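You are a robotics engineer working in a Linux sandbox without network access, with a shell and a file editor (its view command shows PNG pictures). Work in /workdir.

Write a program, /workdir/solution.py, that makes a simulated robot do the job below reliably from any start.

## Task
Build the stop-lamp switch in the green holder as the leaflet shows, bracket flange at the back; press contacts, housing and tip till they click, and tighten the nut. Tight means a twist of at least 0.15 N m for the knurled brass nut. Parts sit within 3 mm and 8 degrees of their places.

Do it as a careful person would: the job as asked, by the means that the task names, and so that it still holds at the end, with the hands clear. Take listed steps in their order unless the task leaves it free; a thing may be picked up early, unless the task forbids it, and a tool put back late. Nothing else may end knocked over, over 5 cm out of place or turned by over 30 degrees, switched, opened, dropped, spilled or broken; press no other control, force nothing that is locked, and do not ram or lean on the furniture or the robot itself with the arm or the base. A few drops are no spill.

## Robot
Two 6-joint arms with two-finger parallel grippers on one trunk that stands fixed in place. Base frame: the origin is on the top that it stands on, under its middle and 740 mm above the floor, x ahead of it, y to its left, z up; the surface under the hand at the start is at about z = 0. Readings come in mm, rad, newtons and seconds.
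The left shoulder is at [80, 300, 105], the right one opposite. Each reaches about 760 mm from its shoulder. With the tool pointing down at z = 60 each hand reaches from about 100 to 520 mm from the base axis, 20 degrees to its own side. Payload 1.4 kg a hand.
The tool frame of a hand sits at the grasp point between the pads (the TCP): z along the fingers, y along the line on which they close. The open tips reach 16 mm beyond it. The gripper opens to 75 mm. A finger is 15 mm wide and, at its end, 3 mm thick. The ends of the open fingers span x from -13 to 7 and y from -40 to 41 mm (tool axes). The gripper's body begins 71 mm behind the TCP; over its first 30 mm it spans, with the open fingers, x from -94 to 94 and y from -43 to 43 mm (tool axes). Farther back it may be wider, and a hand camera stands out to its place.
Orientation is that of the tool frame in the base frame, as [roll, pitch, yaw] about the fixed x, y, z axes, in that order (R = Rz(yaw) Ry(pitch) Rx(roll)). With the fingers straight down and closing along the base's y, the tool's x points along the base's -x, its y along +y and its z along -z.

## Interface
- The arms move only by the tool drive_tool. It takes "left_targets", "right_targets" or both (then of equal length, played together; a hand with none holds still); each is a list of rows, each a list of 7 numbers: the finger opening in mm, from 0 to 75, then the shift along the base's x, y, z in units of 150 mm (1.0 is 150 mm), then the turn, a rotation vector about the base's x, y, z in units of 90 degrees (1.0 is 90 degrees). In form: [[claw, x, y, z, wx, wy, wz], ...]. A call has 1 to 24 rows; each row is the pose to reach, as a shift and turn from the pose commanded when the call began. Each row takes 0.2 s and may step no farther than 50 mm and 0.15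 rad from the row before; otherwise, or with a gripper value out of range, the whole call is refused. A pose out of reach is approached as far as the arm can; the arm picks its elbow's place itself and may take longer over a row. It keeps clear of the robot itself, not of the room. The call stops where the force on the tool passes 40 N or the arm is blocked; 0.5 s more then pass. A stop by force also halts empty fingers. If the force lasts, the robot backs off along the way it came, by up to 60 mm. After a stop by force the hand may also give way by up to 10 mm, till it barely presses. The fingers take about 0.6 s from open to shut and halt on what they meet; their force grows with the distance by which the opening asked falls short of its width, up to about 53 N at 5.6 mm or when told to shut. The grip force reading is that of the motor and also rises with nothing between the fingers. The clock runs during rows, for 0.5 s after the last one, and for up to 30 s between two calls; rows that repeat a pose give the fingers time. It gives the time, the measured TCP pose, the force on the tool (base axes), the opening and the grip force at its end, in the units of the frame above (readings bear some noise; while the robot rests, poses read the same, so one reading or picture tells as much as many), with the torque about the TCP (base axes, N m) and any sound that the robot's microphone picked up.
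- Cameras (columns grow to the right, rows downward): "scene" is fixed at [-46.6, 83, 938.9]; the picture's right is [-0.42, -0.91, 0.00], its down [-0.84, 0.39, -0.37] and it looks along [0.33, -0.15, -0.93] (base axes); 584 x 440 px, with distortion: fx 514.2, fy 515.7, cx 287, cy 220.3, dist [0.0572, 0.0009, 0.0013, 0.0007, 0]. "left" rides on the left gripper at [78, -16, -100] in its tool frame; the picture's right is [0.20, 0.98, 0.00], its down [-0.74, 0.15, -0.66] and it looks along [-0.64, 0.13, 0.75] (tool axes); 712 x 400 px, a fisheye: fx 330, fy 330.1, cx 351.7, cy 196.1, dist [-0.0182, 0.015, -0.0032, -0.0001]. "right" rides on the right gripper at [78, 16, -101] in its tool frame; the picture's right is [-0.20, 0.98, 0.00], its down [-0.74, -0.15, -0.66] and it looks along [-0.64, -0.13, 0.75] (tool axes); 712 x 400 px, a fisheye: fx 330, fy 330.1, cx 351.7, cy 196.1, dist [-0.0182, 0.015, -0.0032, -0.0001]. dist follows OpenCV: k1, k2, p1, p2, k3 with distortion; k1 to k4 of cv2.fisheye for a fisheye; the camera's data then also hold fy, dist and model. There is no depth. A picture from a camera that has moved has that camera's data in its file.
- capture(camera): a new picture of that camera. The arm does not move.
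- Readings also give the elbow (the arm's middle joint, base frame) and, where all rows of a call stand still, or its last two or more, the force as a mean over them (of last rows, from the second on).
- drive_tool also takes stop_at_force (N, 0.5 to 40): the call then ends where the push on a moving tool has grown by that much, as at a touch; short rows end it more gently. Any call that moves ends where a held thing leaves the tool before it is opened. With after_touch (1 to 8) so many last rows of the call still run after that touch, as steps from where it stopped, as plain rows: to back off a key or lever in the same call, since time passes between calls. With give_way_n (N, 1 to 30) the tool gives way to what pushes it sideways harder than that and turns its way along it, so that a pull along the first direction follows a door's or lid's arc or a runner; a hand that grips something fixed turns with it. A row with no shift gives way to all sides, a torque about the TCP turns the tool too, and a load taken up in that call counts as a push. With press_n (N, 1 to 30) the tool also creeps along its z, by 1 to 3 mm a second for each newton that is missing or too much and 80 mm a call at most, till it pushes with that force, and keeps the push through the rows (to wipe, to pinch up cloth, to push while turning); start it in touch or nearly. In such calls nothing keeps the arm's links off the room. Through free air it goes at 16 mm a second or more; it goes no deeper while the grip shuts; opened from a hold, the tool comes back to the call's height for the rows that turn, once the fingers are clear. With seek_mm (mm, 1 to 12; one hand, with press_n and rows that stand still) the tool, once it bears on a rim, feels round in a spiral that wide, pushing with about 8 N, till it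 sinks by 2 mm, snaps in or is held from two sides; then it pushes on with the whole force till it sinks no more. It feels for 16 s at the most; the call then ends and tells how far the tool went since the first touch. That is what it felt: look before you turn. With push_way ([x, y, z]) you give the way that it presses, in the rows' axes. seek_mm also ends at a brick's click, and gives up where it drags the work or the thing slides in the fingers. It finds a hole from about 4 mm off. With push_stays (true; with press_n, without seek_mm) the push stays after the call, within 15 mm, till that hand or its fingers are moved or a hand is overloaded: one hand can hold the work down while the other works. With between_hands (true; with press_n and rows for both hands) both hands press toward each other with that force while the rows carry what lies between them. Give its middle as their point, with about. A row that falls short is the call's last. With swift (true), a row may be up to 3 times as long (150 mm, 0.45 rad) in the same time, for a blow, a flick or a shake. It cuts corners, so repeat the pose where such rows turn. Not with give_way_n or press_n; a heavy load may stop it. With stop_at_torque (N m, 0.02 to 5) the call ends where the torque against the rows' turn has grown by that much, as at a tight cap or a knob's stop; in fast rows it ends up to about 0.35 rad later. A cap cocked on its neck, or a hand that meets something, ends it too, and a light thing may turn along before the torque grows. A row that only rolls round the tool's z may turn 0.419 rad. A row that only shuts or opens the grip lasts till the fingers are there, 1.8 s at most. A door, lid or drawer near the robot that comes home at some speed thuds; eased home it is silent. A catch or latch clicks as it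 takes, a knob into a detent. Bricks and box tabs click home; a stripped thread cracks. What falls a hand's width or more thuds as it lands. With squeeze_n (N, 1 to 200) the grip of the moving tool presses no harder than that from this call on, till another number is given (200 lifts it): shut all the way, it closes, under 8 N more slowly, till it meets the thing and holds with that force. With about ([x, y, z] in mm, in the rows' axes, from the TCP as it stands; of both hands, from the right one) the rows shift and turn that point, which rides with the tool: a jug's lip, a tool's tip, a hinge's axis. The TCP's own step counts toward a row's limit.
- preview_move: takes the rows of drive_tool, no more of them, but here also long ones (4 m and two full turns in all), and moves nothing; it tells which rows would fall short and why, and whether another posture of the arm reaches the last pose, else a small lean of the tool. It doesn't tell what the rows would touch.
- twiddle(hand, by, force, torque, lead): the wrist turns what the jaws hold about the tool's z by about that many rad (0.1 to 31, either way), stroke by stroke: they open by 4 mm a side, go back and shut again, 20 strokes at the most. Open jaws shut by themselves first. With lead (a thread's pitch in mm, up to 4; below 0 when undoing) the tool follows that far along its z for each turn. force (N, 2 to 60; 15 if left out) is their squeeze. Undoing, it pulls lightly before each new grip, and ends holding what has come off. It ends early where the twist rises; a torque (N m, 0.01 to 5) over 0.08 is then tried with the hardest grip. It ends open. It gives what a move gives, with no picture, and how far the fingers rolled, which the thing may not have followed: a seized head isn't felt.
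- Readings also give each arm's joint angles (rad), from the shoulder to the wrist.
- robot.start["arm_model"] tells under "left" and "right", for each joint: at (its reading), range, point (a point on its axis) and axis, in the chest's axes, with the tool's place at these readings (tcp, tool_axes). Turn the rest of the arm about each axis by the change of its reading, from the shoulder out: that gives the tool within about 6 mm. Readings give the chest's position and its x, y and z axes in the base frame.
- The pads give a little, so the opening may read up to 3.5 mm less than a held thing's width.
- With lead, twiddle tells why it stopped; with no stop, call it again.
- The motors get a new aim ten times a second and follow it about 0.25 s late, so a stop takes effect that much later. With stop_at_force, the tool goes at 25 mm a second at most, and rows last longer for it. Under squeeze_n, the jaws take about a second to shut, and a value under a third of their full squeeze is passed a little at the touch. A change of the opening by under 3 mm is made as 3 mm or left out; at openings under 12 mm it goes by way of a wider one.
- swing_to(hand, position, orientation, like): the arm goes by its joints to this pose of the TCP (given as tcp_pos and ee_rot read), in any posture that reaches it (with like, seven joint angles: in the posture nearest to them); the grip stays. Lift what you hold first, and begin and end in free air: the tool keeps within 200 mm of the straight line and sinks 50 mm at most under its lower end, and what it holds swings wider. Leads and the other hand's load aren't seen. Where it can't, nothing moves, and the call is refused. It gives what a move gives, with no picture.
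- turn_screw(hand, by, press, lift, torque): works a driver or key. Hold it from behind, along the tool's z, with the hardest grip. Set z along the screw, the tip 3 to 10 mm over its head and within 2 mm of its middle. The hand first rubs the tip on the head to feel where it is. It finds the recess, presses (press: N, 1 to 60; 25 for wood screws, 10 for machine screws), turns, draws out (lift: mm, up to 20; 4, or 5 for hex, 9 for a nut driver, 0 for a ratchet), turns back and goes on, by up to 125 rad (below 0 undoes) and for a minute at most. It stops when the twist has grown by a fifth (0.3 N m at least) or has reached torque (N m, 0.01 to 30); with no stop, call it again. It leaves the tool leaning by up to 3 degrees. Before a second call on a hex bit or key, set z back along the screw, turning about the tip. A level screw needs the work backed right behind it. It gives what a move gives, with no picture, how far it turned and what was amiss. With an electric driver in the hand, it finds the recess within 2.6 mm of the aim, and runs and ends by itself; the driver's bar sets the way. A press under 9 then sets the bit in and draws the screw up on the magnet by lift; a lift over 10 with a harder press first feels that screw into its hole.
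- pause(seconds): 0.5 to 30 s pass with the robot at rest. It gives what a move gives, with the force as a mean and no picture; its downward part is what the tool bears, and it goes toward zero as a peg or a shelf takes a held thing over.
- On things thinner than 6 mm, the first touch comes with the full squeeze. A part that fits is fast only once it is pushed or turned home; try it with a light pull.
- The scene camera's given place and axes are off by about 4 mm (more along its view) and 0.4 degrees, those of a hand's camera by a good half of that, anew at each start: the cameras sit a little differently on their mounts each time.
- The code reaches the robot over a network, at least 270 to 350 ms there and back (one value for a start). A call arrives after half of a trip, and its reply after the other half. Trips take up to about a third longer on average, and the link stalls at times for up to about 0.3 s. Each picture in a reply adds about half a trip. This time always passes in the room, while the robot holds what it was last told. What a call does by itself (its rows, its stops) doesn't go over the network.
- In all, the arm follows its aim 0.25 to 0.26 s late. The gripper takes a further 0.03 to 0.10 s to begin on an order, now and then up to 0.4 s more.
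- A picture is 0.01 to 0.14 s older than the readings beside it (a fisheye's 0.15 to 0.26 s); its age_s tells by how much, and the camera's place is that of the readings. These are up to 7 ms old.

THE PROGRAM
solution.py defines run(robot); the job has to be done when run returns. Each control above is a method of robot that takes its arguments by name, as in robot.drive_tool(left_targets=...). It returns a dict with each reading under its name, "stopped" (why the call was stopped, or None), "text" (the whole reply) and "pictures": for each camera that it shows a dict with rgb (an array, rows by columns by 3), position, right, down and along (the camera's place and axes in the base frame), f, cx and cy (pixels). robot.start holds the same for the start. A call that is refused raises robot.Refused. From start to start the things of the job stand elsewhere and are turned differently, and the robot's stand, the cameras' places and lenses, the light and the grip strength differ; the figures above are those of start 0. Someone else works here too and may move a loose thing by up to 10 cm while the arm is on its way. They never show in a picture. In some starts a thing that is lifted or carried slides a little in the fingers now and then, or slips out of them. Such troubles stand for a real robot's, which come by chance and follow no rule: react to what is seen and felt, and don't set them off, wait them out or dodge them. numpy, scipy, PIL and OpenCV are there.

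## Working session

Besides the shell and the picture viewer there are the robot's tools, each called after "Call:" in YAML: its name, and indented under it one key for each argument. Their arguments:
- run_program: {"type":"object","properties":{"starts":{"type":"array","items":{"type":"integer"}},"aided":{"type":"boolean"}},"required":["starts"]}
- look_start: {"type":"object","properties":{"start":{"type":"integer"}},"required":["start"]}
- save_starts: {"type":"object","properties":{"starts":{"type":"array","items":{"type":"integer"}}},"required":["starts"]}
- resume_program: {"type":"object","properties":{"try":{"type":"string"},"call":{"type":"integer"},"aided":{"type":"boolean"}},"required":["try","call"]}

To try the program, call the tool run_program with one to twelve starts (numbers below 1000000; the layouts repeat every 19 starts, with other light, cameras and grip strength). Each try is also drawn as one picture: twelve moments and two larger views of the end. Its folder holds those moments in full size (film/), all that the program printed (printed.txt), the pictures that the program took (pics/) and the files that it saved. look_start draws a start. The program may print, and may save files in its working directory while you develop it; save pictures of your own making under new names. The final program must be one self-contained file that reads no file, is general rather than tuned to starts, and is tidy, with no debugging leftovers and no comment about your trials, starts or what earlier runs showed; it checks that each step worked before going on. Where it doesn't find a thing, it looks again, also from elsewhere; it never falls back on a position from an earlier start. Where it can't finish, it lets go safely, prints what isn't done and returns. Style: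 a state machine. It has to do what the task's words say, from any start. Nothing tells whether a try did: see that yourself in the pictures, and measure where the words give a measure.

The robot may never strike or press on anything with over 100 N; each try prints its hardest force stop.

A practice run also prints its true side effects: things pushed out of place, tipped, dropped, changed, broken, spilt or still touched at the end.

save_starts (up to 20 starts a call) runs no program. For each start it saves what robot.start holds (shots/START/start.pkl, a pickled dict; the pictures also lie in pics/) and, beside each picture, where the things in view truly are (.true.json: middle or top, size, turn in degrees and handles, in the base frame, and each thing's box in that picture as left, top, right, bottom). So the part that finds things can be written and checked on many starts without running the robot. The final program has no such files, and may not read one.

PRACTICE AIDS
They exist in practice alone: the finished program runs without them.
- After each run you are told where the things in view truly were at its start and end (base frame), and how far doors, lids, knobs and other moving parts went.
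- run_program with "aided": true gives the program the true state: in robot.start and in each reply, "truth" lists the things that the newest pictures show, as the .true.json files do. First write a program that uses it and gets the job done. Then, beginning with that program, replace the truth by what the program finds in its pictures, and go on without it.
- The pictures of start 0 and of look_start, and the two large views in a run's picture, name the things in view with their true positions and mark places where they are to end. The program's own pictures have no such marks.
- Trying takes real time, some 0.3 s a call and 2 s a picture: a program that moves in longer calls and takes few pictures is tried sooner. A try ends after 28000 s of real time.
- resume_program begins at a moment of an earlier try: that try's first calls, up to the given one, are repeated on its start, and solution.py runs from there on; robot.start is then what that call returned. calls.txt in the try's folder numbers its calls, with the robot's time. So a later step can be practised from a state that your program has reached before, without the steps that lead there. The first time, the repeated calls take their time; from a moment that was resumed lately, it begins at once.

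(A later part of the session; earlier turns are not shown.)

```bash
cd /workdir && cat src/i_job.py
```

```text
# ---------------------------------------------------------------------------- the leaflet

class Step:
    """One part of the leaflet: its seat on its host and the gates that it passes on the way there.

    A gate is a height on the part's axis and a point of another thing that it has to meet.
    """

    def __init__(self, name, kind, host, seat, gates, drop=0.0, push=0.0, squeeze=40, yaw=0.0):
        self.name, self.kind, self.host, self.seat, self.gates = name, KINDS[kind], host, seat, gates
        self.drop, self.push, self.squeeze, self.yaw = drop, push, squeeze, yaw


PLUNGER_TOP, NECK_TOP = ("plunger", (0, 0, 41)), ("housing", (0, 0, 51))
STEPS = [
    Step("base", "base", "holder", (0, 0, 11), [(0, "holder", (0, 0, 23))]),
    Step("right contact", "contact", "base", (0, -9, 4.2), [(0, "base", (0, -9, 18.2))], push=28, squeeze=50),
    Step("left contact", "contact", "base", (0, 9, 4.2), [(0, "base", (0, 9, 18.2))], push=28, squeeze=50),
    Step("spring", "spring", "base", (0, 0, 18.2), [(0, "base", (0, 0, 28))], drop=4.5),
    Step("slider", "slider", "spring", (0, 0, 9.4), [(0, "spring", (0, 0, 13.9))], drop=1.0),
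    Step("plunger", "plunger", "slider", (0, 0, 9.4), [(0, "slider", (0, 0, 15.9))]),
    Step("housing", "housing", "base", (0, 0, 14), [(0, *PLUNGER_TOP), (33, *PLUNGER_TOP), (0, "base", (0, 0, 18.2))],
         push=28, squeeze=50),
    Step("bracket", "bracket", "housing", (0, 0, 34.9), [(0, *PLUNGER_TOP), (0, *NECK_TOP)], drop=1.5,
         yaw=2.5 * DEG),
    Step("washer", "washer", "housing", (0, 0, 36.9), [(0, *PLUNGER_TOP), (0, *NECK_TOP)], drop=6),
    Step("nut", "nut", "housing", (0, 0, 43.9), [(0, *PLUNGER_TOP), (0, *NECK_TOP)]),
    Step("tip", "tip", "plunger", (0, 0, 34), [(0, *PLUNGER_TOP)], push=28, squeeze=40)]
NUT_DOWN, NUT_TWIST, NUT_OPENING, STROKE = 38.9, 0.2, 33.0, 120 * DEG
SEARCH_ORDER = ["housing", "tip", "base", "right contact", "left contact", "slider", "bracket", "nut",
                "plunger", "spring", "washer"]


# ---------------------------------------------------------------------------- the job

class Job:
    """The state machine. Each state is a method that returns the next state."""

    MOST_TRIES = 12

    def __init__(self, robot):
        self.bench = Bench(robot)
        self.todo, self.done = list(STEPS), []
        self.tries = self.jams = 0
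        self.hold = self.goal = None
        self.last_seen, self.views, self.twists, self.heights = {}, [], [], []
        self.surveyed = self.watching = self.threaded = self.pressed = False

    def run(self, state=None):
        state = state or self.set_up
        while state is not None:
            checkpoint(self, state)  # dev
            try:
                state = state()
            except (Stopped, Trouble, self.bench.robot.Refused) as trouble:
                print(f"{self.step.name if self.todo else 'end'}: {trouble}")
                note("TROUBLE", Dev.state, trouble)  # dev
                self.tries += 1
                state = None if state == self.finish else self.recover if self.tries < self.MOST_TRIES else self.finish
        print("Not done: " + ", ".join(step.name for step in self.todo) if self.todo else "The switch is built.")

    @property
    def step(self):
        return self.todo[0]

    # ------------------------------------------------------------------------ states

    def set_up(self):
        """Finds the cameras' seats, the holder and the arms' errors, and looks over the table."""
        bench = self.bench
        if not self.tries:
            fit_mounts(bench)
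        above = bench.look_from_above()
        places = holder_candidates(above)
        if not places:
            raise Trouble("the holder doesn't show")
        bench.put("holder", HOLDER, places[self.tries // 2 % len(places)][1])
        self.map_floor([above, View(bench.robot.start["pictures"]["scene"])])
        self.views = []
        for arm in (bench.left, bench.right):
            arm.sightings = []
            views = calibrate(bench, arm)
            if len(views) < 4:
                raise Trouble("the hand cameras don't find the holder")
            self.map_floor(views)
            self.views += views + list(sweep(bench, arm))
            if arm is bench.left:
                bench.go(arm, bench.parking(arm))
        return self.survey

    def survey(self):
        """Finds the fixtures and the parts in the pictures taken so far."""
        bench, views = self.bench, self.views
        self.map_floor(views)
        for name in ("rack", "stand"):
            place = locate_fixture(bench, views, name)
            if place is not None:
                bench.put(name, KINDS[name].shape, place)
        for view in views:
            if not view.registered and not register(bench, view):
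                view.pose = view.arm.true.forward(view.joints)[0] @ view.arm.mount
        for step in sorted(STEPS, key=lambda step: SEARCH_ORDER.index(step.name)):
            for score, place in locate(bench, views, step.kind, step.name, step.kind.rests[:1])[:1]:
                if score > 0.62:
                    bench.put(step.name, step.kind.shape, place)
                elif score > 0.3:
                    self.last_seen[step.name] = carry(place, step.kind.centre)
        self.map_floor([])
        self.views, bench.ceiling, self.surveyed = [], 45, True
        return self.next_part

    def next_part(self):
        self.tries = self.jams = 0
        self.hold = self.goal = None
        self.threaded, self.bench.shunned = False, []
        return self.find if self.todo else self.finish

    def find(self):
        """Makes sure that the step's part has a known pose."""
        bench, step = self.bench, self.step
        if step.name not in bench.things:
            place = search(bench, step.kind, step.name, self.last_seen.get(step.name))
            if place is None:
                self.tries += self.MOST_TRIES // 2
                raise Trouble("it is nowhere to be seen")
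            bench.put(step.name, step.kind.shape, place)
            bench.floor.explain(step.kind.shape, place)
            self.map_floor([])
        return self.plan

    def plan(self):
        """Chooses the hand, the grip and whether the part has to be put down on the way."""
        bench, step = self.bench, self.step
        place, seat = bench.things[step.name][1], self.seat_site()
        lift = max(26, seat.lift) if norm((place - seat.place)[:2, 3]) < 15 else 26
        source = Site(step.name, step.kind, place, lift, taking=True)
        cost, holds = cheapest_move(bench, bench.right, source, [seat])
        for arm in (bench.right, bench.left):
            if cost > STOPOVER_COST + 3:
                other = cheapest_move(bench, arm, source, stopovers(bench, arm, seat), cost)
                cost, holds = min((cost, holds), other, key=lambda move: move[0])
        if holds is None:
            self.hold = None
            raise Trouble("no grip fits")
        self.hold, self.goal = holds
        note("plan", round(cost, 2), *[show_hold(bench, hold) for hold in holds])  # dev
        return self.take

    def take(self):
        """Closes in on the part with a new look at each height, grips it and lifts it."""
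        bench, step, hold, arm = self.bench, self.step, self.hold, self.hold.arm
        arm.grip = hold.opening
        self.approach(arm, hold.tool, hold.site.lift)
        corners = carry(hold.place, step.kind.corners)[:, 2]
        hover = 1.2 * (np.ptp(corners) < 3)
        for lift in (corners.max() + 5 - carry(hold.tool, FINGER_ENDS)[:, 2].min(), hover + 1, hover):
            place = self.sight(arm)
            tool = place @ hold.twin @ hold.grip.pose
            if norm(gap(tool, hold.tool) * [1, 1, 1, 25, 25, 25]) > 6:
                self.withdraw(arm)
                self.tries += 1
                return self.plan if self.tries < self.MOST_TRIES else self.finish
            miss = arm.settle(shifted(tool, lift * Z), 1.6 if lift > hover else 0.7)
            note("take", round(lift, 1), show(gap(shifted(tool, lift * Z), arm.tool)))  # dev
        if miss > 1.5:
            arm.settle(shifted(tool, (hover + 4) * Z))
            if arm.settle(shifted(tool, hover * Z)) > 1.7:
                raise Trouble("the fingers can't get down beside it")
        if hover:
            arm.glide(shifted(tool, -1.2 * Z), 0.0)
            note("touch", show(gap(tool, arm.tool)), arm.force)  # dev
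        arm.set_grip(0, squeeze_n=step.squeeze)
        note("shut", arm.opening, hold.grip.width, arm.reply[arm.side + "_gripper_force"])  # dev
        if not -3.6 < arm.opening - hold.grip.width < 1.5:
            raise Trouble("the fingers didn't close on it as planned")
        seat = inverse(arm.tool) @ place @ hold.twin
        aside = carry(seat, carry(hold.grip.pose, 12 * Z))[1]
        bench.held[arm.side] = (step.kind.shape, shifted(seat, -aside * Y))
        self.forget_part()
        arm.glide(shifted(arm.tool, hold.site.lift * Z))
        self.weigh(arm, [bench.look(arm)])
        return self.carry

    def carry(self):
        """Keeps to the plan if the hand has about the grip that was planned; else plans anew."""
        bench, arm = self.bench, self.hold.arm
        grip = self.grip()
        if self.goal is None or not grip.near(self.goal.grip):
            seat = self.seat_site()
            sites = [] if self.goal is None else [seat if self.goal.site.final else self.goal.site]
            self.goal = cheapest_end(bench, arm, grip, sites) or cheapest_end(bench, arm, grip, stopovers(bench, arm, seat))
            if self.goal is None:
                return self.let_fall
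        self.hold = self.goal
        note("carry", show_hold(bench, self.hold))  # dev
        return self.align if self.hold.site.final else self.put_down

    def put_down(self):
        """Sets the part on the table, to be taken anew."""
        bench, hold, arm = self.bench, self.hold, self.hold.arm
        self.approach(arm, hold.tool, hold.site.lift)
        self.weigh(arm, [bench.look(arm)])
        self.move_part(shifted(hold.place, 6 * Z))
        self.sink(hold.place, 4, hold.drop or -3, 1.2, 0.3)
        self.let_go(hold.place)
        self.tries += 0.5
        return self.find if self.tries < self.MOST_TRIES else self.finish

    def let_fall(self):
        """Lets a part that can't be set down slide from the fingers just over the table."""
        bench, step, arm = self.bench, self.step, self.hold.arm
        spot = free_spot(bench, arm, step.name, step.kind)
        tool = pose(spot, arm.attitude(spot, 0, 15 * DEG))
        points = np.vstack([FINGER_ENDS, carry(bench.held[arm.side][1], step.kind.corners)])
        tool = shifted(tool, (2 - carry(tool, points)[:, 2].min()) * Z)
        self.approach(arm, tool, 30)
        arm.glide(shifted(tool, 6 * Z), 0.9)
        arm.glide(tool)
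        arm.set_grip(arm.opening + 14)
        self.forget_part(carry(tool, TIP * Z))
        del bench.held[arm.side]
        self.withdraw(arm, 15)
        self.tries += 1
        return self.find if self.tries < self.MOST_TRIES else self.finish

    def align(self):
        """Brings the part over its seat and the left camera beside it, and measures the grip."""
        bench, step, hold = self.bench, self.step, self.hold
        self.approach(bench.right, hold.tool, hold.site.lift)
        busy = [bench.right.reach(shifted(hold.tool, lift * Z)) for lift in (hold.site.lift, 0)] + [bench.right.joints]
        path = way_to_watch(bench, step.kind.shape, shifted(hold.place, hold.site.lift * Z), busy)
        self.watching = path is not None
        if path:
            bench.left.travel(path)
        self.observe()
        if not self.grip().near(hold.grip):
            self.tries += 0.5
            return self.carry if self.tries < self.MOST_TRIES else self.finish
        self.move_part(shifted(self.gates()[0][1], 9 * Z), 0.9)
        return self.insert

    def insert(self):
        """Leads the part through its gates, with a new look and a new try where it stalls."""
        step, hold = self.step, self.hold
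        index, stalls, hold.arm.sounds = 0, 0, ""
        while index < len(step.gates):
            rise, place = self.gates()[index]
            if self.rise() > rise + 2 or stalls:
                if self.rise() > rise + 6.5 and index:
                    self.sink(place, self.rise() - rise - 2.5, 4, 2.5)
                self.move_part(shifted(place, 4 * Z))
                self.observe()
                rise, place = self.gates()[index]
            if self.sink(place, min(3, self.rise() - rise - 1), -min(4.5, rise - hold.drop), 1.1, 0.35):
                index, stalls = index + 1, 0
            else:
                stalls += 1
                note("stall", index, round(self.rise() - rise, 1))  # dev
                if stalls > 4:
                    raise Trouble("it jams at the entry")
        self.sink(self.seat() @ hold.twin, self.rise() - 2, hold.drop or -2.5, 1.8)
        note("sunk to", show(gap(self.part(), self.seat() @ hold.twin)))  # dev
        if self.rise() > hold.drop + (5.5 if step.push else 2.2):
            raise Trouble("it stops short of its seat")
        return self.press if step.push else self.release

    def press(self):
        """Pushes harder and harder till the part clicks."""
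        step, arm = self.step, self.bench.right
        rest = arm.command
        for force in np.arange(4, step.push + 1, 4):
            if "snap" in arm.sounds:
                break
            command = rest + arm.load(-force * Z)
            arm.send([(arm.command + command) / 2, command, command, command])
            note("press", force, arm.force, show(gap(self.part(), self.seat() @ self.hold.twin)))  # dev
        self.pressed = "snap" in arm.sounds
        arm.send([rest + share * (arm.command - rest) for share in (0.75, 0.5, 0.25, 0, 0)])
        return self.release

    def release(self):
        self.let_go(self.seat())
        return self.check

    def check(self):
        """Looks whether the part sits in its place; one that doesn't is taken again."""
        step = self.step
        if not self.in_place(step, self.watch(), sure=bool(step.push) and self.pressed):
            raise Trouble("it doesn't sit in its place")
        if step.push and not self.pressed and self.bench.things[step.name][1][2, 3] > self.seat()[2, 3] + 0.7:
            raise Trouble("it didn't click")
        return self.reach_nut if step.name == "nut" else self.tick_off

    def reach_nut(self):
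        """Sets the open fingers round the nut."""
        bench, arm = self.bench, self.bench.right
        self.threaded, self.watching, arm.grip = True, False, NUT_OPENING
        bench.go(bench.left, bench.parking(bench.left), 8)
        self.approach(arm, self.nut_tool(0), 14)
        self.nut_height()
        arm.settle(shifted(self.nut_tool(0), 11 * Z), 1.3)
        self.twists, self.heights = [], []
        return self.run_down

    def run_down(self):
        """One stroke with a grip so light that the fingers slip when the nut is down."""
        arm = self.bench.right
        self.grip_nut(10)
        arm.glide(shifted(self.nut_tool(STROKE), -0.6 * Z), 0.0)
        self.twists.append(arm.twist)
        arm.set_grip(NUT_OPENING)
        self.heights.append(self.nut_height())
        note("stroke", round(self.heights[-1], 2), self.twists[-1])  # dev
        down = sum(height < NUT_DOWN + 0.6 for height in self.heights)
        if down > 2 or (down and self.twists[-1] > np.median(self.twists) + 0.08):
            return self.tighten
        if len(self.heights) > 24:
            raise Trouble("it doesn't run down the thread")
        return self.run_down

    def tighten(self):
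        """Turns on in small steps with a firm grip, till the twist stays well over that of the free nut."""
        arm, free = self.bench.right, np.median(self.twists)
        self.grip_nut(50)
        for angle in np.arange(2, 110, 2) * DEG:
            arm.glide(self.nut_tool(angle), 0.0)
            twists = [arm.twist - free]
            while twists[0] > 1.3 * NUT_TWIST and len(twists) < 5:
                arm.send([arm.command] * 2)
                twists.append(arm.twist - free)
            note("tighten", round(angle / DEG), free, np.array(twists), show(gap(arm.tool, self.nut_tool(angle))))  # dev
            if len(twists) > 2 and np.mean(twists[2:]) > NUT_TWIST:
                arm.set_grip(NUT_OPENING)
                self.withdraw(arm, 15)
                print(f"nut: tightened with {np.mean(twists[2:]):.2f} N m")
                if self.nut_height() > NUT_DOWN + 1:
                    raise Trouble("it is tight but not down")
                return self.tick_off
        arm.set_grip(NUT_OPENING)
        return self.run_down

    def tick_off(self):
        self.done.append(self.todo.pop(0).name)
        return self.next_part

    def recover(self):
        """Gets the hands clear and goes on from what is then known."""
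        bench = self.bench
        if not self.surveyed:
            for arm in (bench.right, bench.left):
                arm.travel([bench.parking(arm)])
            return self.set_up
        arm = self.hold.arm if self.hold else bench.right
        if self.hold and not self.threaded:
            bench.shunned.append(self.hold.tool)
        if arm.side in bench.held and self.gripping(arm):
            self.withdraw(arm)
            self.jams += 1
            if self.jams % 3 == 0:
                self.goal = None
            return self.carry
        if arm.side in bench.held:
            self.forget_part(carry(self.part(), self.step.kind.centre))
            del bench.held[arm.side]
        arm.set_grip(max(arm.grip, arm.opening + 5, self.hold.opening if self.hold else 0))
        self.withdraw(arm)
        if self.threaded:
            return self.reach_nut
        self.forget_part()
        return self.audit

    def audit(self):
        """Looks at the holder; loose parts that have left their places go back on the list."""
        bench = self.bench
        views = list(look_round(bench, carry(bench.holder, 35 * Z), 190))
        self.watching = False
        while self.done and views:
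            step = STEPS[len(self.done) - 1]
            if step.push or step.name == "nut" or self.in_place(step, views):
                break
            self.todo.insert(0, step)
            self.done.pop()
            self.forget_part()
        return self.find

    def finish(self):
        """Lets go of what a hand still holds and takes both hands away."""
        bench = self.bench
        if self.hold and self.hold.arm.side in bench.held:
            self.withdraw(self.hold.arm)
            self.let_fall()
        for arm in (bench.left, bench.right):
            if "holder" in bench.things:
                self.withdraw(arm)
                bench.go(arm, bench.parking(arm))
        return None

    # ------------------------------------------------------------------------ looking

    def map_floor(self, views):
        bench = self.bench
        for view in views:
            bench.floor.carve(view)
        for thing in bench.things.values():
            bench.floor.explain(*thing)
        bench.floor.update(bench.holder[0, 3] + 50)

    def forget_part(self, point=None):
        """Drops the known pose of the step's part, but keeps in mind where to look for it."""
        step = self.step
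        if step.name in self.bench.things:
            self.last_seen[step.name] = carry(self.bench.things.pop(step.name)[1], step.kind.centre)
        if point is not None:
            self.last_seen[step.name] = point

    def sight(self, arm):
        """The pose of the step's part in a new picture; it has to lie about where it lay."""
        bench, step = self.bench, self.step
        view, old = bench.look(arm), bench.things[step.name][1]
        register(bench, view)
        finder = Finder(bench, view, step.kind, step.name, carry(old, step.kind.centre), 5)
        score, place = finder.judge(finder.slide(old)[1])
        middle = carry(place, step.kind.centre)
        place = shifted(place, view.at_height(view.project(middle), carry(old, step.kind.centre)[2]) - middle)
        note("sight", round(score, 2), show(gap(place, old)))  # dev
        snap(self, [view], [(step.kind.shape, place)])  # dev
        if score < (0.28 if norm(gap(place, old)[:3]) < 1.5 else 0.45):
            raise Trouble("it isn't where it was")
        bench.put(step.name, step.kind.shape, place)
        return place

    def gripping(self, arm):
        return arm.opening > max(1.0, 0.3 * self.hold.grip.width)

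    def grip(self):
        """The grip that the hand has, as last measured."""
        return Grip(inverse(self.bench.held[self.hold.arm.side][1]), self.hold.grip.width)

    def weigh(self, arm, views):
        """Measures how the part sits in the fingers."""
        bench, step = self.bench, self.step
        if not self.gripping(arm):
            raise Trouble("it has left the fingers")
        tool, place = arm.tool, arm.tool @ bench.held[arm.side][1]
        pivot, others = carry(tool, (TIP - 3) * Z) - place[:3, 3], bench.near(place[:3, 3], 150)
        fits = []
        for slack in (0.7 * len(views), 3, 5):
            firmness = stiffness([slack, 0.6, slack], [0.04, 0.05 * slack, 0.03], tool[:3, :3], pivot)
            fits.append(hunt(views, step.kind, place, firmness, others))
            fit = fits[-1]; note("weigh", len(views), round(fit.agreement, 2), round(fit.colour, 2), fit.count, show(gap(inverse(tool) @ fit.pose, inverse(tool) @ place)), arm.opening)  # dev
            if fits[-1].agreement > 0.55:
                break
        fit = max(fits, key=lambda fit: fit.agreement - 0.05 * fits.index(fit))
        snap(self, views, [(step.kind.shape, fit.pose)])  # dev
        if fit.agreement > 0.3:
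            bench.held[arm.side] = (step.kind.shape, inverse(tool) @ fit.pose)

    def watch(self):
        """Pictures of the holder from the right hand and, if it is there, from the left."""
        bench, views = self.bench, []
        for arm in (bench.right, bench.left)[:1 + self.watching]:
            view = bench.look(arm)
            if register(bench, view, ("holder",)) or arm is bench.right:
                views.append(view)
        return views

    def observe(self):
        """Measures the held part and the parts that it has to meet."""
        bench, step = self.bench, self.step
        views = self.watch()
        for name in sorted({step.host} | {gate[1] for gate in step.gates}):
            if name != "holder":
                shape, place = bench.things[name]
                others = bench.near(place[:3, 3], 90, (name,)) + bench.loads()
                fit = fit_thing(views, shape, place, stiffness([0.4, 0.4, 0.2], 0.01), others, NARROW)
                note("host", name, round(fit.agreement, 2), fit.count, show(gap(fit.pose, place)))  # dev
                bench.put(name, shape, fit.pose)
        self.weigh(bench.right, views)

    def in_place(self, step, views, sure=False):
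        """Measures a part at its seat; whether it sits there."""
        bench, seat = self.bench, self.seat(step)
        firmness = stiffness([1, 1, 2.5], [0.05, 0.05, 0.05 if step.kind.fold else 0.002])
        fit = hunt(views, step.kind, seat, firmness, bench.near(seat[:3, 3], 60, (step.name,)))
        note("check", step.name, round(fit.agreement, 2), round(fit.colour, 2), fit.count, show(gap(fit.pose, seat)), show_pose(bench, fit.pose))  # dev
        snap(self, views, [(step.kind.shape, fit.pose)])  # dev
        off = np.abs(gap(fit.pose, seat))
        sits = fit.agreement > 0.35 and fit.colour > 0.3 and norm(off[:2]) < 2.5 and off[2] < 2 and off[3:].max() < 9 * DEG
        bench.put(step.name, step.kind.shape, fit.pose if sits or not sure else seat)
        return sits or sure

    # ------------------------------------------------------------------------ where the part belongs

    def seat(self, step=None):
        """The pose in which a step's part belongs, on its host as that stands."""
        things, step = self.bench.things, step or self.step
        frame = things["housing" if "housing" in self.done else "base" if self.done else "holder"][1]
        yaw = heading(self.bench.holder[:3, 0])
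        yaw += wrap(heading(frame[:3, 0]) - yaw, np.pi)
        return pose(self.point_of(step.host, step.seat), turn(Z * (yaw + step.yaw)))

    def point_of(self, name, point):
        return carry(self.bench.things[name][1], point)

    def gates(self):
        """For each gate, how far above the seat the part meets it, and the part's pose there."""
        seat, result = self.seat(), []
        for height, name, point in self.step.gates:
            place = pose(self.point_of(name, point) - height * Z, seat[:3, :3])
            result.append((place[2, 3] - seat[2, 3], place @ self.hold.twin))
        return result

    def seat_site(self):
        step, seat = self.step, self.seat()
        rise = self.point_of(*step.gates[0][1:])[2] - seat[2, 3]
        return Site(step.name, step.kind, seat, rise + 9, step.drop, final=True, lean_cost=3 if step.push else 1.5)

    # ------------------------------------------------------------------------ the nut

    def nut_tool(self, angle):
        """The tool's pose on the nut, an angle into a stroke."""
        place, arm = self.bench.things["nut"][1], self.bench.right
        yaw = heading(place[:3, 3] - arm.base) + STROKE / 2 - angle
        return pose(place[:3, 3] + (TIP + 2.5) * Z, turn(Z * yaw) @ FINGERS_DOWN)

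    def grip_nut(self, squeeze):
        arm = self.bench.right
        arm.glide(self.nut_tool(-0.04), 0.7)
        arm.settle(self.nut_tool(0), 1.3)
        arm.set_grip(0, squeeze_n=squeeze)

    def nut_height(self):
        """Measures how high the nut stands on the housing."""
        bench, kind = self.bench, self.step.kind
        views, old = self.watch(), bench.things["nut"][1]
        fit = hunt(views, kind, old, stiffness([0.3, 0.3, 1.2], [0.02, 0.02, 0.002]), bench.near(old[:3, 3], 60, ("nut",)))
        height = carry(inverse(bench.things["housing"][1]), fit.pose[:3, 3])[2]
        snap(self, views, [(kind.shape, fit.pose)])  # dev
        bench.put("nut", kind.shape, pose(self.point_of("housing", height * Z), old[:3, :3]))
        return height

    # ------------------------------------------------------------------------ moving

    def part(self):
        arm = self.hold.arm
        return arm.tool @ self.bench.held[arm.side][1]

    def approach(self, arm, tool, lift):
        """Goes through free air to a posture well above a pose of the tool."""
        bench, over = self.bench, arm.reach(shifted(tool, lift * Z))
        rise = max(14, bench.ceiling + 16 - carry(shifted(tool, lift * Z), FINGER_ENDS)[:, 2].min())
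        goal = None if over is None else bench.raised(arm, over, rise)
        if goal is None or not bench.go(arm, goal):
            raise Trouble("the way there is blocked")

    def withdraw(self, arm, least=0):
        """Lifts the hand straight up, clear of what stands round it."""
        bench = self.bench
        ends = carry(arm.tool, FINGER_ENDS)
        tops = [carry(place, np.vstack(shape.corners))[:, 2].max()
                for shape, place in bench.near(ends.mean(axis=0), 25, ("mast",))]
        rise = max([bench.ceiling] + tops) + 12 - ends[:, 2].min()
        arm.glide(shifted(arm.tool, max(rise, least) * Z))

    def rise(self):
        """How far the held part is above its seat."""
        return self.part()[2, 3] - self.seat()[2, 3]

    def move_part(self, place, trust=0.6):
        arm = self.hold.arm
        arm.glide(place @ inverse(self.bench.held[arm.side][1]), trust)
        moved(place, self.part(), arm.force)  # dev

    def sink(self, place, first, last, stride, trust=0.0):
        """Lowers the part from one height above a pose to another; False where something holds it up.

        Misses are made up for only while the part is still above the pose.
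        """
        count = int(np.ceil(max(0, first - last) / stride))
        for height in np.linspace(last, first, count + 1)[::-1]:
            self.move_part(shifted(place, height * Z), trust * (height > 0.5))
            if self.part()[2, 3] - place[2, 3] - height > 1.4:
                return False
        return True

    def let_go(self, place):
        bench, arm = self.bench, self.hold.arm
        arm.set_grip(self.hold.opening)
        del bench.held[arm.side]
        bench.put(self.step.name, self.step.kind.shape, place)
        self.withdraw(arm, 15)


def run(robot):
    Job(robot).run()
```

```bash
cd /workdir && cat src/c_models.py src/g_plan.py
```

```text
# ---------------------------------------------------------------------------- the hands

MIRROR = np.diag([1.0, -1, 1, 1])
TIP = 16.0


def finger_shape():
    """The finger on the tool's +y side, shut."""
    def inner(x, z):
        return np.array([x, -0.3 + 0.047 * (TIP - z), z])

    front = [inner(6, z) for z in (TIP, -10.4, -46)]
    outer = [p + Y * thick for p, thick in zip(front, (3.25, 6.5, 19.4))]
    back = [inner(-4.4, TIP), inner(-22.9, -2), inner(-55.6, -40)]
    waist, root = inner(-30.1, -10.4), [inner(6, -56), inner(-75, -56)]
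    shape = Shape(1.5).path(outer).path(back).line(front[0], front[2])
    shape.line(outer[0], front[0]).line(front[0], back[0])
    shape.solid(front[:2] + outer[:2] + back[:2] + [waist, back[0] + 3 * Y, back[1] + 4 * Y, waist + 5 * Y])
    return shape.solid([front[1], outer[1], waist, waist + 5 * Y] + root + [p + 22 * Y for p in root])


def palm_shape(side):
    """The gripper's body with the wrist, and the camera on its arm."""
    y = 16 * side
    shape = Shape(12).box(96, 108, -71, -56, at=(-32, 0)).box(110, 100, -101, -71, at=(-39, 0))
    shape.cone(76, 76, -150, -101, at=(-44, 0)).box(34, 36, -122, -86, at=(80, y))
    return shape.solid([(x, y + dy, z + dz) for x, z in ((-10, -135), (70, -122))
                        for dy in (-12, 12) for dz in (-14, 6)])


FINGER = finger_shape()
FINGER_SKIN = np.vstack([FINGER.skin(2)[FINGER.skin(2)[:, 2] > -4], FINGER.skin(6)])
CARRIAGE = Shape(20).box(100, 140, -101, -52, at=(-40, 0))
LINK_RADIUS = 45


def finger_places(opening):
    return [pose(Y * opening / 2), MIRROR @ pose(Y * opening / 2)]


# ---------------------------------------------------------------------------- fixtures

def holder_shape():
    shape = Shape(1.6).box(63.4, 89.3, 0.5, 8, "grey").box(40, 47.9, 8, 23, "green")
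    shape.rim(16.75, 28.7, 23).rim(8.25, 36.2, 8, (-25.8, 0))
    for x, y in itertools.product((-22, 22), (-36, 36)):
        shape.cone(7.5, 7.5, 8, 10.9, "grey", (x, y), rims=(1,))
    return shape


def rack_shape():
    return Shape(2).box(43.7, 118.4, 0.3, 5, "grey").box(28, 110.8, 5, 21.4, "grey")


def stand_shape():
    shape = Shape(1.8).box(43.9, 120, 0.3, 4.9, "grey").box(21.9, 18, 4.9, 28, "grey", (1.1, 31.6))
    shape.cone(10.6, 10.6, 28, 33.4, "grey", (0, 31.6)).cone(16.5, 16.5, 4.9, 17, "dark", (0, -32.3))
    return shape.cone(9.4, 9.4, 17, 21.8, "dark", (0, -32.3), rims=(1,))


HOLDER, RACK, STAND = holder_shape(), rack_shape(), stand_shape()
MAST = Shape(10).cone(106, 106, 0, 58).cone(96, 96, 58, 140).cone(56, 56, 140, 700)
FOOT = Shape(10).box(76, 204, 0, 12).cone(100, 100, 12, 110)


# ---------------------------------------------------------------------------- parts

def base_shape():
    shape = Shape(1.2).box(14, 25.9, 0, 12, "white", rims=(0,)).box(28.1, 34, 12, 14, "white")
    shape.box(24.2, 30.1, 14, 18.2, "white", rims=(1,)).cone(5.3, 5.3, 18.2, 26, "white", rims=(0,))
    shape.cone(5.3, 3, 26, 28, "white", rims=())
    return shape.rim(9.4, 4.5, 18.2, (0, 9)).rim(9.4, 4.5, 18.2, (0, -9))


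def contact_shape():
    shape = Shape(0.8).box(9.8, 1, 16, 28, "yellow").box(6.3, 1, 0, 16, "yellow", rims=(0,))
    for y in (-0.7, 0.7):
        shape.path([(1.6 * np.cos(a), y, 23.4 + 1.6 * np.sin(a)) for a in np.linspace(0, 2 * np.pi, 11)])
    return shape


def spring_shape():
    return Shape(0.8).cone(8.2, 8.2, 0.2, 13.7, "dark")


def slider_shape():
    return Shape(1).box(15, 15, 0, 15.9, "yellow").ring(7.1, 15.9).rim(15, 15, 5.5).rim(15, 15, 8.9)


def plunger_shape():
    shape = Shape(1).cone(4.4, 4.4, 0, 6.5, "dark", rims=(0,)).cone(10.8, 10.8, 6.5, 8.2, "dark")
    return shape.cone(5.5, 5.5, 8.2, 39.5, "dark", rims=()).cone(5.5, 3.6, 39.5, 41, "dark", rims=(1,))


def housing_shape():
    shape = Shape(1.3).box(28.2, 34.1, 0, 34.9, "blue").cone(11.6, 11.6, 34.9, 49.5, "grey", rims=(0,))
    shape.cone(11.6, 9.75, 49.5, 51, "grey", rims=(1,)).ring(5.9, 51)
    for y in (-14.9, 14.9):
        shape.box(16.2, 2, 34.9, 36.6, "blue", (0, y), rims=(1,))
    return shape


def bracket_shape():
    """The origin lies under the hole; the flange hangs down on the +x side."""
    profile = [(-14, 0), (-14, 2), (18, 2), (18, -20.1), (16, -20.1), (16, 0), (-14, 0)]
    shape = Shape(1.2).ring(12, 2)
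    for y in (-13, 13):
        shape.path([(x, y, z) for x, z in profile])
    for x, z in profile[:5]:
        shape.line((x, -13, z), (x, 13, z))
    shape.solid(list(itertools.product((-14, 18), (-13, 13), (0, 2))), "yellow")
    return shape.solid(list(itertools.product((16, 18), (-13, 13), (-20.1, 2))), "yellow")


def washer_shape():
    return Shape(1.2).cone(23.8, 23.8, 0, 2, "grey").ring(12.5, 2)


def nut_shape():
    return Shape(1.2).cone(23.9, 23.9, 0, 8.8, "yellow").ring(11.7, 8.8)


def tip_shape():
    return Shape(1).cone(13.2, 13.2, 0, 10.5, "red", rims=(0,)).cone(13.2, 11.2, 10.5, 11.6, "red", rims=(1,))


class Grip:
    """A pose of the tool in a part's frame, and the part's width between the fingers."""

    def __init__(self, place, width, cost=0.0):
        self.pose, self.width, self.cost = place, width, cost

    def near(self, other):
        return (norm(carry(self.pose, TIP * Z) - carry(other.pose, TIP * Z)) < 3
                and angle_between(self.pose[:3, 2], other.pose[:3, 2]) < 7 * DEG)


def pinch(axis, point, pitch, depth):
    """The pose of a tool that closes along an axis, with its tips some depth beyond a point."""
    along = turn(axis * pitch) @ -Z
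    axes = np.c_[np.cross(axis, along), axis, along]
    return pose(point + (depth - TIP) * along - 0.8 * axes[:, 0], axes)


class Kind:
    """A kind of thing: its shape, colour and symmetry, how it can lie and how it can be held.

    A pinch is a closing axis, the width along it and the points, best first, to close on.
    """

    def __init__(self, shape, tint, fold, centre, pinches=(), flips=False):
        self.shape, self.tint, self.fold, self.flips = shape, tint, fold, flips
        self.centre = np.array(centre, float)
        self.corners = np.vstack(shape.corners)
        self.size = 2 * np.linalg.norm(self.corners - self.centre, axis=1).max()
        self.rests = [rest for rest in self.find_rests() if self.steadiness(rest) > 0.05]
        self.grips = [Grip(pinch(axis, point, pitch, depth), width, 0.4 * rank + cost)
                      for axis, width, points in pinches for rank, point in enumerate(points)
                      for depth, cost in ((4.5, 0), (2.5, 0.4), (0.9, 1.5))
                      for pitch in np.arange(-24, 24) * 7.5 * DEG]

    def variants(self, place):
        """The poses that are the same as this one to the eye."""
        if self.fold == 0 and abs(place[2, 2]) < 0.9:
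            level = place[:3, :3].T @ np.cross(Z, place[:3, 2])
            return [place @ spun(Z, heading(level)) @ twin for twin in self.twins(2)]
        return [place @ twin for twin in self.twins(24)]

    def twins(self, steps=1):
        """The turns that leave the thing looking the same; a round one has as many as asked."""
        count = self.fold or steps
        turns = [spun(Z, 2 * np.pi * index / count) for index in range(count)]
        over = pose(self.centre) @ spun(X, np.pi) @ pose(-self.centre)
        return turns + [over @ t for t in turns] * self.flips

    def find_rests(self):
        """Poses on the plane z = 0 that the thing keeps, the most upright first."""
        hull = ConvexHull(self.corners).equations
        depths = -(hull[:, :3] @ self.centre + hull[:, 3])
        downs = []
        for plane, depth in sorted(zip(hull, depths), key=lambda pair: pair[0][2]):
            foot = self.centre + depth * plane[:3]
            stable = (hull[:, :3] @ foot + hull[:, 3]).max() < 0.01
            alike = [twin[:3, :3] @ plane[:3] for twin in self.twins(64)]
            if stable and all(angle_between(a, b) > 9 * DEG for a in alike for b, _ in downs):
                downs.append((plane[:3], depth))
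        rests = []
        for down, depth in downs:
            rotation = turn_onto(down, -Z) if down[2] < 0.999 else turn(X * np.pi)
            rests.append(pose(depth * Z - rotation @ self.centre, rotation))
        return rests

    def steadiness(self, rest):
        """The tilt that a resting thing takes without falling over; a round one may roll."""
        corners = carry(rest, self.corners)
        feet = corners[corners[:, 2] < 0.25][:, :2]
        if self.fold == 0 and abs(rest[2, 2]) < 0.5:
            return np.ptp(feet, axis=0).max() / self.size
        margin = cv2.pointPolygonTest(cv2.convexHull(np.float32(feet)), (0.0, 0.0), True)
        return margin / carry(rest, self.centre)[2]

    def yaws(self, rest):
        """The turns about the vertical that make a rest look different."""
        period = 2 * np.pi
        if abs(rest[2, 2]) > 0.99:
            period = period / self.fold if self.fold else 0.1
        elif self.flips:
            period = np.pi
        return np.arange(0, period - 0.01, 10 * DEG)


BRACKET_POINTS = [(15, 0, 1), (17, 0, -2), (9, 0, 1)]
KINDS = {
    "base": Kind(base_shape(), "white", 2, (0, 0, 13), [(X, 28.1, [(0, 0, 17.5), (0, 0, 13)]), (Y, 34, [(0, 0, 17.5), (0, 0, 13)])]),
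    "contact": Kind(contact_shape(), "yellow", 2, (0, 0, 15), [(X, 9.8, [(0, 0, 24.5)])]),
    "spring": Kind(spring_shape(), "dark", 0, (0, 0, 6.95), [(X, 8.2, [(0, 0, 10), (0, 0, 7)])], flips=True),
    "slider": Kind(slider_shape(), "yellow", 4, (0, 0, 8), [(X, 15, [(0, 0, 11), (0, 0, 8)])]),
    "plunger": Kind(plunger_shape(), "dark", 0, (0, 0, 20), [(X, 5.5, [(0, 0, 31), (0, 0, 25)])]),
    "housing": Kind(housing_shape(), "blue", 2, (0, 0, 22), [(X, 28.2, [(0, 0, 25)]), (Y, 34.1, [(0, 0, 25)])]),
    "bracket": Kind(bracket_shape(), "yellow", 1, (8.3, 0, -3.4), [(Y, 26, BRACKET_POINTS), (-Y, 26, BRACKET_POINTS)]),
    "washer": Kind(washer_shape(), "grey", 0, (0, 0, 1), [(X, 23.8, [(0, 0, 1)])], flips=True),
    "nut": Kind(nut_shape(), "yellow", 0, (0, 0, 4.4), [(X, 23.9, [(0, 0, 6), (0, 0, 4.4)])], flips=True),
    "tip": Kind(tip_shape(), "red", 0, (0, 0, 6), [(X, 13.2, [(0, 0, 7.5), (0, 0, 6)])]),
    "rack": Kind(RACK, "grey", 2, (0, 0, 10)),
    "stand": Kind(STAND, "grey", 1, (0, 0, 5))}


# ---------------------------------------------------------------------------- choosing grips

FINGER_ENDS = np.vstack([carry(place, FINGER.corners[0]) for place in finger_places(0)])
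STOPOVER_COST = 5.0


class Site:
    """A pose in which a part is taken or left, the lift above it and how far it may fall."""

    def __init__(self, name, kind, place, lift, drop=0.0, taking=False, final=False, lean_cost=1.0):
        self.name, self.kind, self.place = name, kind, place
        self.lift, self.drop, self.taking, self.final, self.lean_cost = lift, drop, taking, final, lean_cost
        self.onward = 0.0

    def holds(self, arm, grips):
        """For each grip, the ways of holding here that pass the quick tests, cheapest first."""
        poses = np.array([grip.pose for grip in grips])
        widths = np.array([grip.width for grip in grips])
        result = {}
        for place in self.kind.variants(self.place):
            tools, rooms = place @ poses, {}
            ends = (tools[:, 2, :3] @ FINGER_ENDS.T).min(axis=1) + tools[:, 2, 3]
            ends = ends - np.abs(tools[:, 2, 1]) * (widths / 2 + 2) + self.drop
            for index in np.flatnonzero((tools[:, 2, 2] < -0.48) & (np.abs(tools[:, 2, 1]) < 0.5) & (ends > -0.3)):
                tool = tools[index]
                key = tuple(tool[:3, :2].round(3).ravel())
                if key not in rooms:
                    rooms[key] = min(arm.true.room(arm.true.guess(shifted(tool, lift * Z)) - arm.true.errors[:6])
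                                     for lift in (0, self.lift))
                if rooms[key] > 0.01:
                    lean = np.arccos(min(1, -tool[2, 2])) / (25 * DEG)
                    cost = self.lean_cost * lean ** 2 + 6 * max(0, 0.16 - rooms[key]) + 2 * abs(tool[2, 1])
                    result.setdefault(grips[index], []).append(Hold(self, arm, grips[index], place, cost))
        return {grip: sorted(holds, key=lambda hold: hold.cost) for grip, holds in result.items()}


class Hold:
    """One grip on a part at one site: where the tool is then and what that costs."""

    def __init__(self, site, arm, grip, place, cost):
        self.site, self.arm, self.grip, self.place, self.cost = site, arm, grip, place, cost
        self.tool = place @ grip.pose
        self.twin = inverse(site.place) @ place
        self.checked, self.opening, self.drop = False, grip.width + 8, 0.0

    def rank(self, doubt):
        return self.cost + (0 if self.checked else doubt)

    def check(self, bench):
        """Adds what tight room costs; infinite where the hand doesn't fit."""
        site, width, skip = self.site, self.grip.width, (self.site.name,)
        self.checked, plain, self.cost = True, self.cost, np.inf
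        plain += sum(2.5 for tool in bench.shunned if norm(gap(tool, self.tool) * [1, 1, 1, 25, 25, 25]) < 14)
        if site.taking and bench.finger_gap(self.tool, width + 1.5, things=[(site.kind.shape, self.place)]) < 0:
            return
        flat = np.ptp(carry(self.place, site.kind.corners)[:, 2]) < 3
        spares, best = (9, 6, 4.5) if site.taking else (5, 3.6), np.inf
        for spare, drop in itertools.product(spares, np.linspace(0, site.drop, 4 if site.drop else 1)):
            extra = 0.25 * (spares[0] - spare) + 0.2 * drop
            if extra >= best:
                continue
            tool = shifted(self.tool, drop * Z)
            near = min(bench.finger_gap(tool, opening, skip) for opening in (width, width + spare))
            if near < (-0.3 if flat else 0.4):
                continue
            aside = min(bench.finger_gap(shifted(tool, lift * Z), width + spare, skip) for lift in (3, 8, 16))
            tips = np.vstack([carry(tool @ place, FINGER.skin(7)) for place in finger_places(width + spare)])
            unknown = bench.floor.distance(tips).min()
            extra += 0.4 * max(0, 1.5 - near) + 0.6 * max(0, 4 - aside) + 0.5 * max(0, 5 - unknown)
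            if aside > 0.4 and unknown > -3 and extra < best:
                best, self.opening, self.drop = extra, width + spare, drop
        postures = [self.arm.reach(shifted(self.tool, lift * Z)) for lift in (0, site.lift / 2, site.lift)
                    if np.isfinite(best)]
        if postures and all(joints is not None for joints in postures):
            body = min(bench.body_gap(self.arm, joints, skip) for joints in postures)
            self.cost = plain + best + 0.15 * max(0, 15 - body) if body > 3 else np.inf


def cheapest(bench, choices, most=np.inf):
    """Of (cost, lists of holds) choices about the cheapest, as its cost and one hold of each list."""
    for checks in range(1200):
        doubt = 0.4 + 0.012 * checks
        live = [(cost + sum(holds[0].rank(doubt) for holds in lists), cost, lists) for cost, lists in choices
                if cost + sum(holds[0].cost for holds in lists) < most]
        if not live:
            break
        total, _, lists = min(live, key=lambda choice: choice[0])
        unchecked = [holds for holds in lists if not holds[0].checked]
        if not unchecked:
            return total, [holds[0] for holds in lists]
        unchecked[-1][0].check(bench)
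        unchecked[-1].sort(key=lambda hold: hold.rank(doubt))
    return np.inf, None


def cheapest_move(bench, arm, source, targets, most=np.inf):
    """The cheapest pair of holds, with the same grip, at the source and at one of the targets."""
    takes = source.holds(arm, source.kind.grips)
    choices = [(site.onward + grip.cost, [takes[grip], leaves]) for site in targets if takes
               for grip, leaves in site.holds(arm, list(takes)).items()]
    return cheapest(bench, choices, most)


def cheapest_end(bench, arm, grip, targets):
    """The cheapest hold at one of the targets with a grip that the hand already has, or None."""
    holds = cheapest(bench, [(site.onward, [ends]) for site in targets
                             for ends in site.holds(arm, [grip]).values()])[1]
    return holds and holds[0]


def free_spot(bench, arm, name, kind):
    """A bare place on the table where this hand leaves a part for the right hand."""
    spots = [np.array([x, y, 0.0]) for x in range(120, 420, 12) for y in range(-330, 100, 12)]

    def cost(spot):
        radius = norm((spot - bench.right.base)[:2])
        room = bench.room(np.array([spot + 3 * Z]), (name,), 90) - kind.size / 2
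        stretch = max(0, norm((spot - arm.base)[:2]) - 380)
        return 3 * max(0, 55 - room) + 0.6 * abs(radius - 255) + stretch + 0.15 * norm(spot - bench.holder[:3, 3])

    return min(spots, key=cost)


def stopovers(bench, arm, seat):
    """Sites on the table from which a part gets to its seat, with the cost of the way on."""
    name, kind = seat.name, seat.kind
    spot = free_spot(bench, arm, name, kind)
    sites = [Site(name, kind, pose(spot, turn(Z * yaw)) @ rest, 30, drop=1.0)
             for rest in kind.rests if kind.steadiness(rest) > 0.41 for yaw in kind.yaws(rest)[::2]]
    holds = {site: site.holds(bench.right, kind.grips) for site in sites}
    ahead = {grip: grip.cost + cheapest(bench, [(0, [ends])])[0]
             for grip, ends in seat.holds(bench.right, [g for g in kind.grips if g.cost < 0.85]).items()}
    for site in sites:
        site.onward = np.inf
    for _ in range(3):
        for site in sites:
            site.onward = min([site.onward] + [STOPOVER_COST + starts[0].cost + ahead[grip]
                                               for grip, starts in holds[site].items() if grip in ahead])
        ahead = {}
        for site in sites:
            for grip, ends in holds[site].items():
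                ahead[grip] = min(ahead.get(grip, np.inf), grip.cost + ends[0].cost + site.onward)
    return [site for site in sites if np.isfinite(site.onward)]


def way_to_watch(bench, shape, place, busy):
    """Waypoints to where the left camera sees a part and the holder from the side, or None."""
    arm, target = bench.left, carry(place, np.vstack(shape.corners).mean(axis=0))
    right_tool = bench.right.true.forward(busy[0])[0]
    right_eye = carry(right_tool, bench.right.mount[:3, 3])
    covers = bench.right.solids(right_tool) + bench.near(target, 200)
    lowest = carry(place, shape.skin(3))
    lowest = lowest[lowest[:, 2] < lowest[:, 2].min() + 14]
    marks = carry(bench.holder, HOLDER.points[HOLDER.points[:, 2] > 7][::12]) + 0.5 * Z

    def merit(eye):
        shares = []
        for points in (lowest, marks):
            hidden = np.zeros(len(points), bool)
            for thing, at in covers:
                hidden |= thing.hides(carry(inverse(at), points), carry(inverse(at), eye), -0.3)
            shares.append(1 - hidden.mean())
        across = np.sin(angle_between(eye - target, right_eye - target))
        return shares[0] * min(1, 2 * shares[1]) * across * (200 / norm(eye - target)) ** 0.7

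    def framed(camera):
        seen = unit(carry(inverse(camera), [target, bench.holder[:3, 3] + 15 * Z]))
        aside = np.abs(seen[:, 0])
        return ((aside < 0.68) & (seen[:, 1] > -0.42) & (seen[:, 1] < np.minimum(0.3, 0.8 * aside - 0.08))
                & (seen[:, 2] > 0)).all()

    def free(joints):
        return all(bench.arm_gap(arm, joints, other) > 9 for other in busy) and bench.clearance(arm, joints) > 8

    toward = heading(arm.base - target)
    eyes = [target + distance * np.array([np.cos(toward + a) * np.cos(e), np.sin(toward + a) * np.cos(e), np.sin(e)])
            for distance in (200, 230, 260, 300) for a in np.arange(-40, 41, 13) * DEG
            for e in np.array([13, 21, 30, 40]) * DEG]
    camera = arm.tool @ arm.mount
    staying = merit(camera[:3, 3]) if framed(camera) and free(arm.joints) else 0
    for value, eye in sorted(((merit(eye), eye) for eye in eyes), key=lambda e: -e[0]):
        if staying > 0.8 * value:
            break
        options = []
        for lean, spin in itertools.product(np.arange(2, 80, 9) * DEG, np.arange(-100, 101, 25) * DEG):
            rotation = arm.attitude(eye, spin, lean)
            tool = pose(eye - rotation @ arm.mount[:3, 3], rotation)
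            tips = carry(tool, TIP * Z)
            if tips[2] > bench.ceiling + 12 and tips[1] > target[1] + 35 and framed(tool @ arm.mount):
                options.append((-norm((tips - right_tool[:3, 3])[:2]), tool))
        for _, tool in sorted(options, key=lambda option: option[0])[:4]:
            joints = arm.reach(tool)
            path = bench.route(arm, joints, 7) if joints is not None and free(joints) else None
            if path is not None:
                return path
    return [] if staying else None
```

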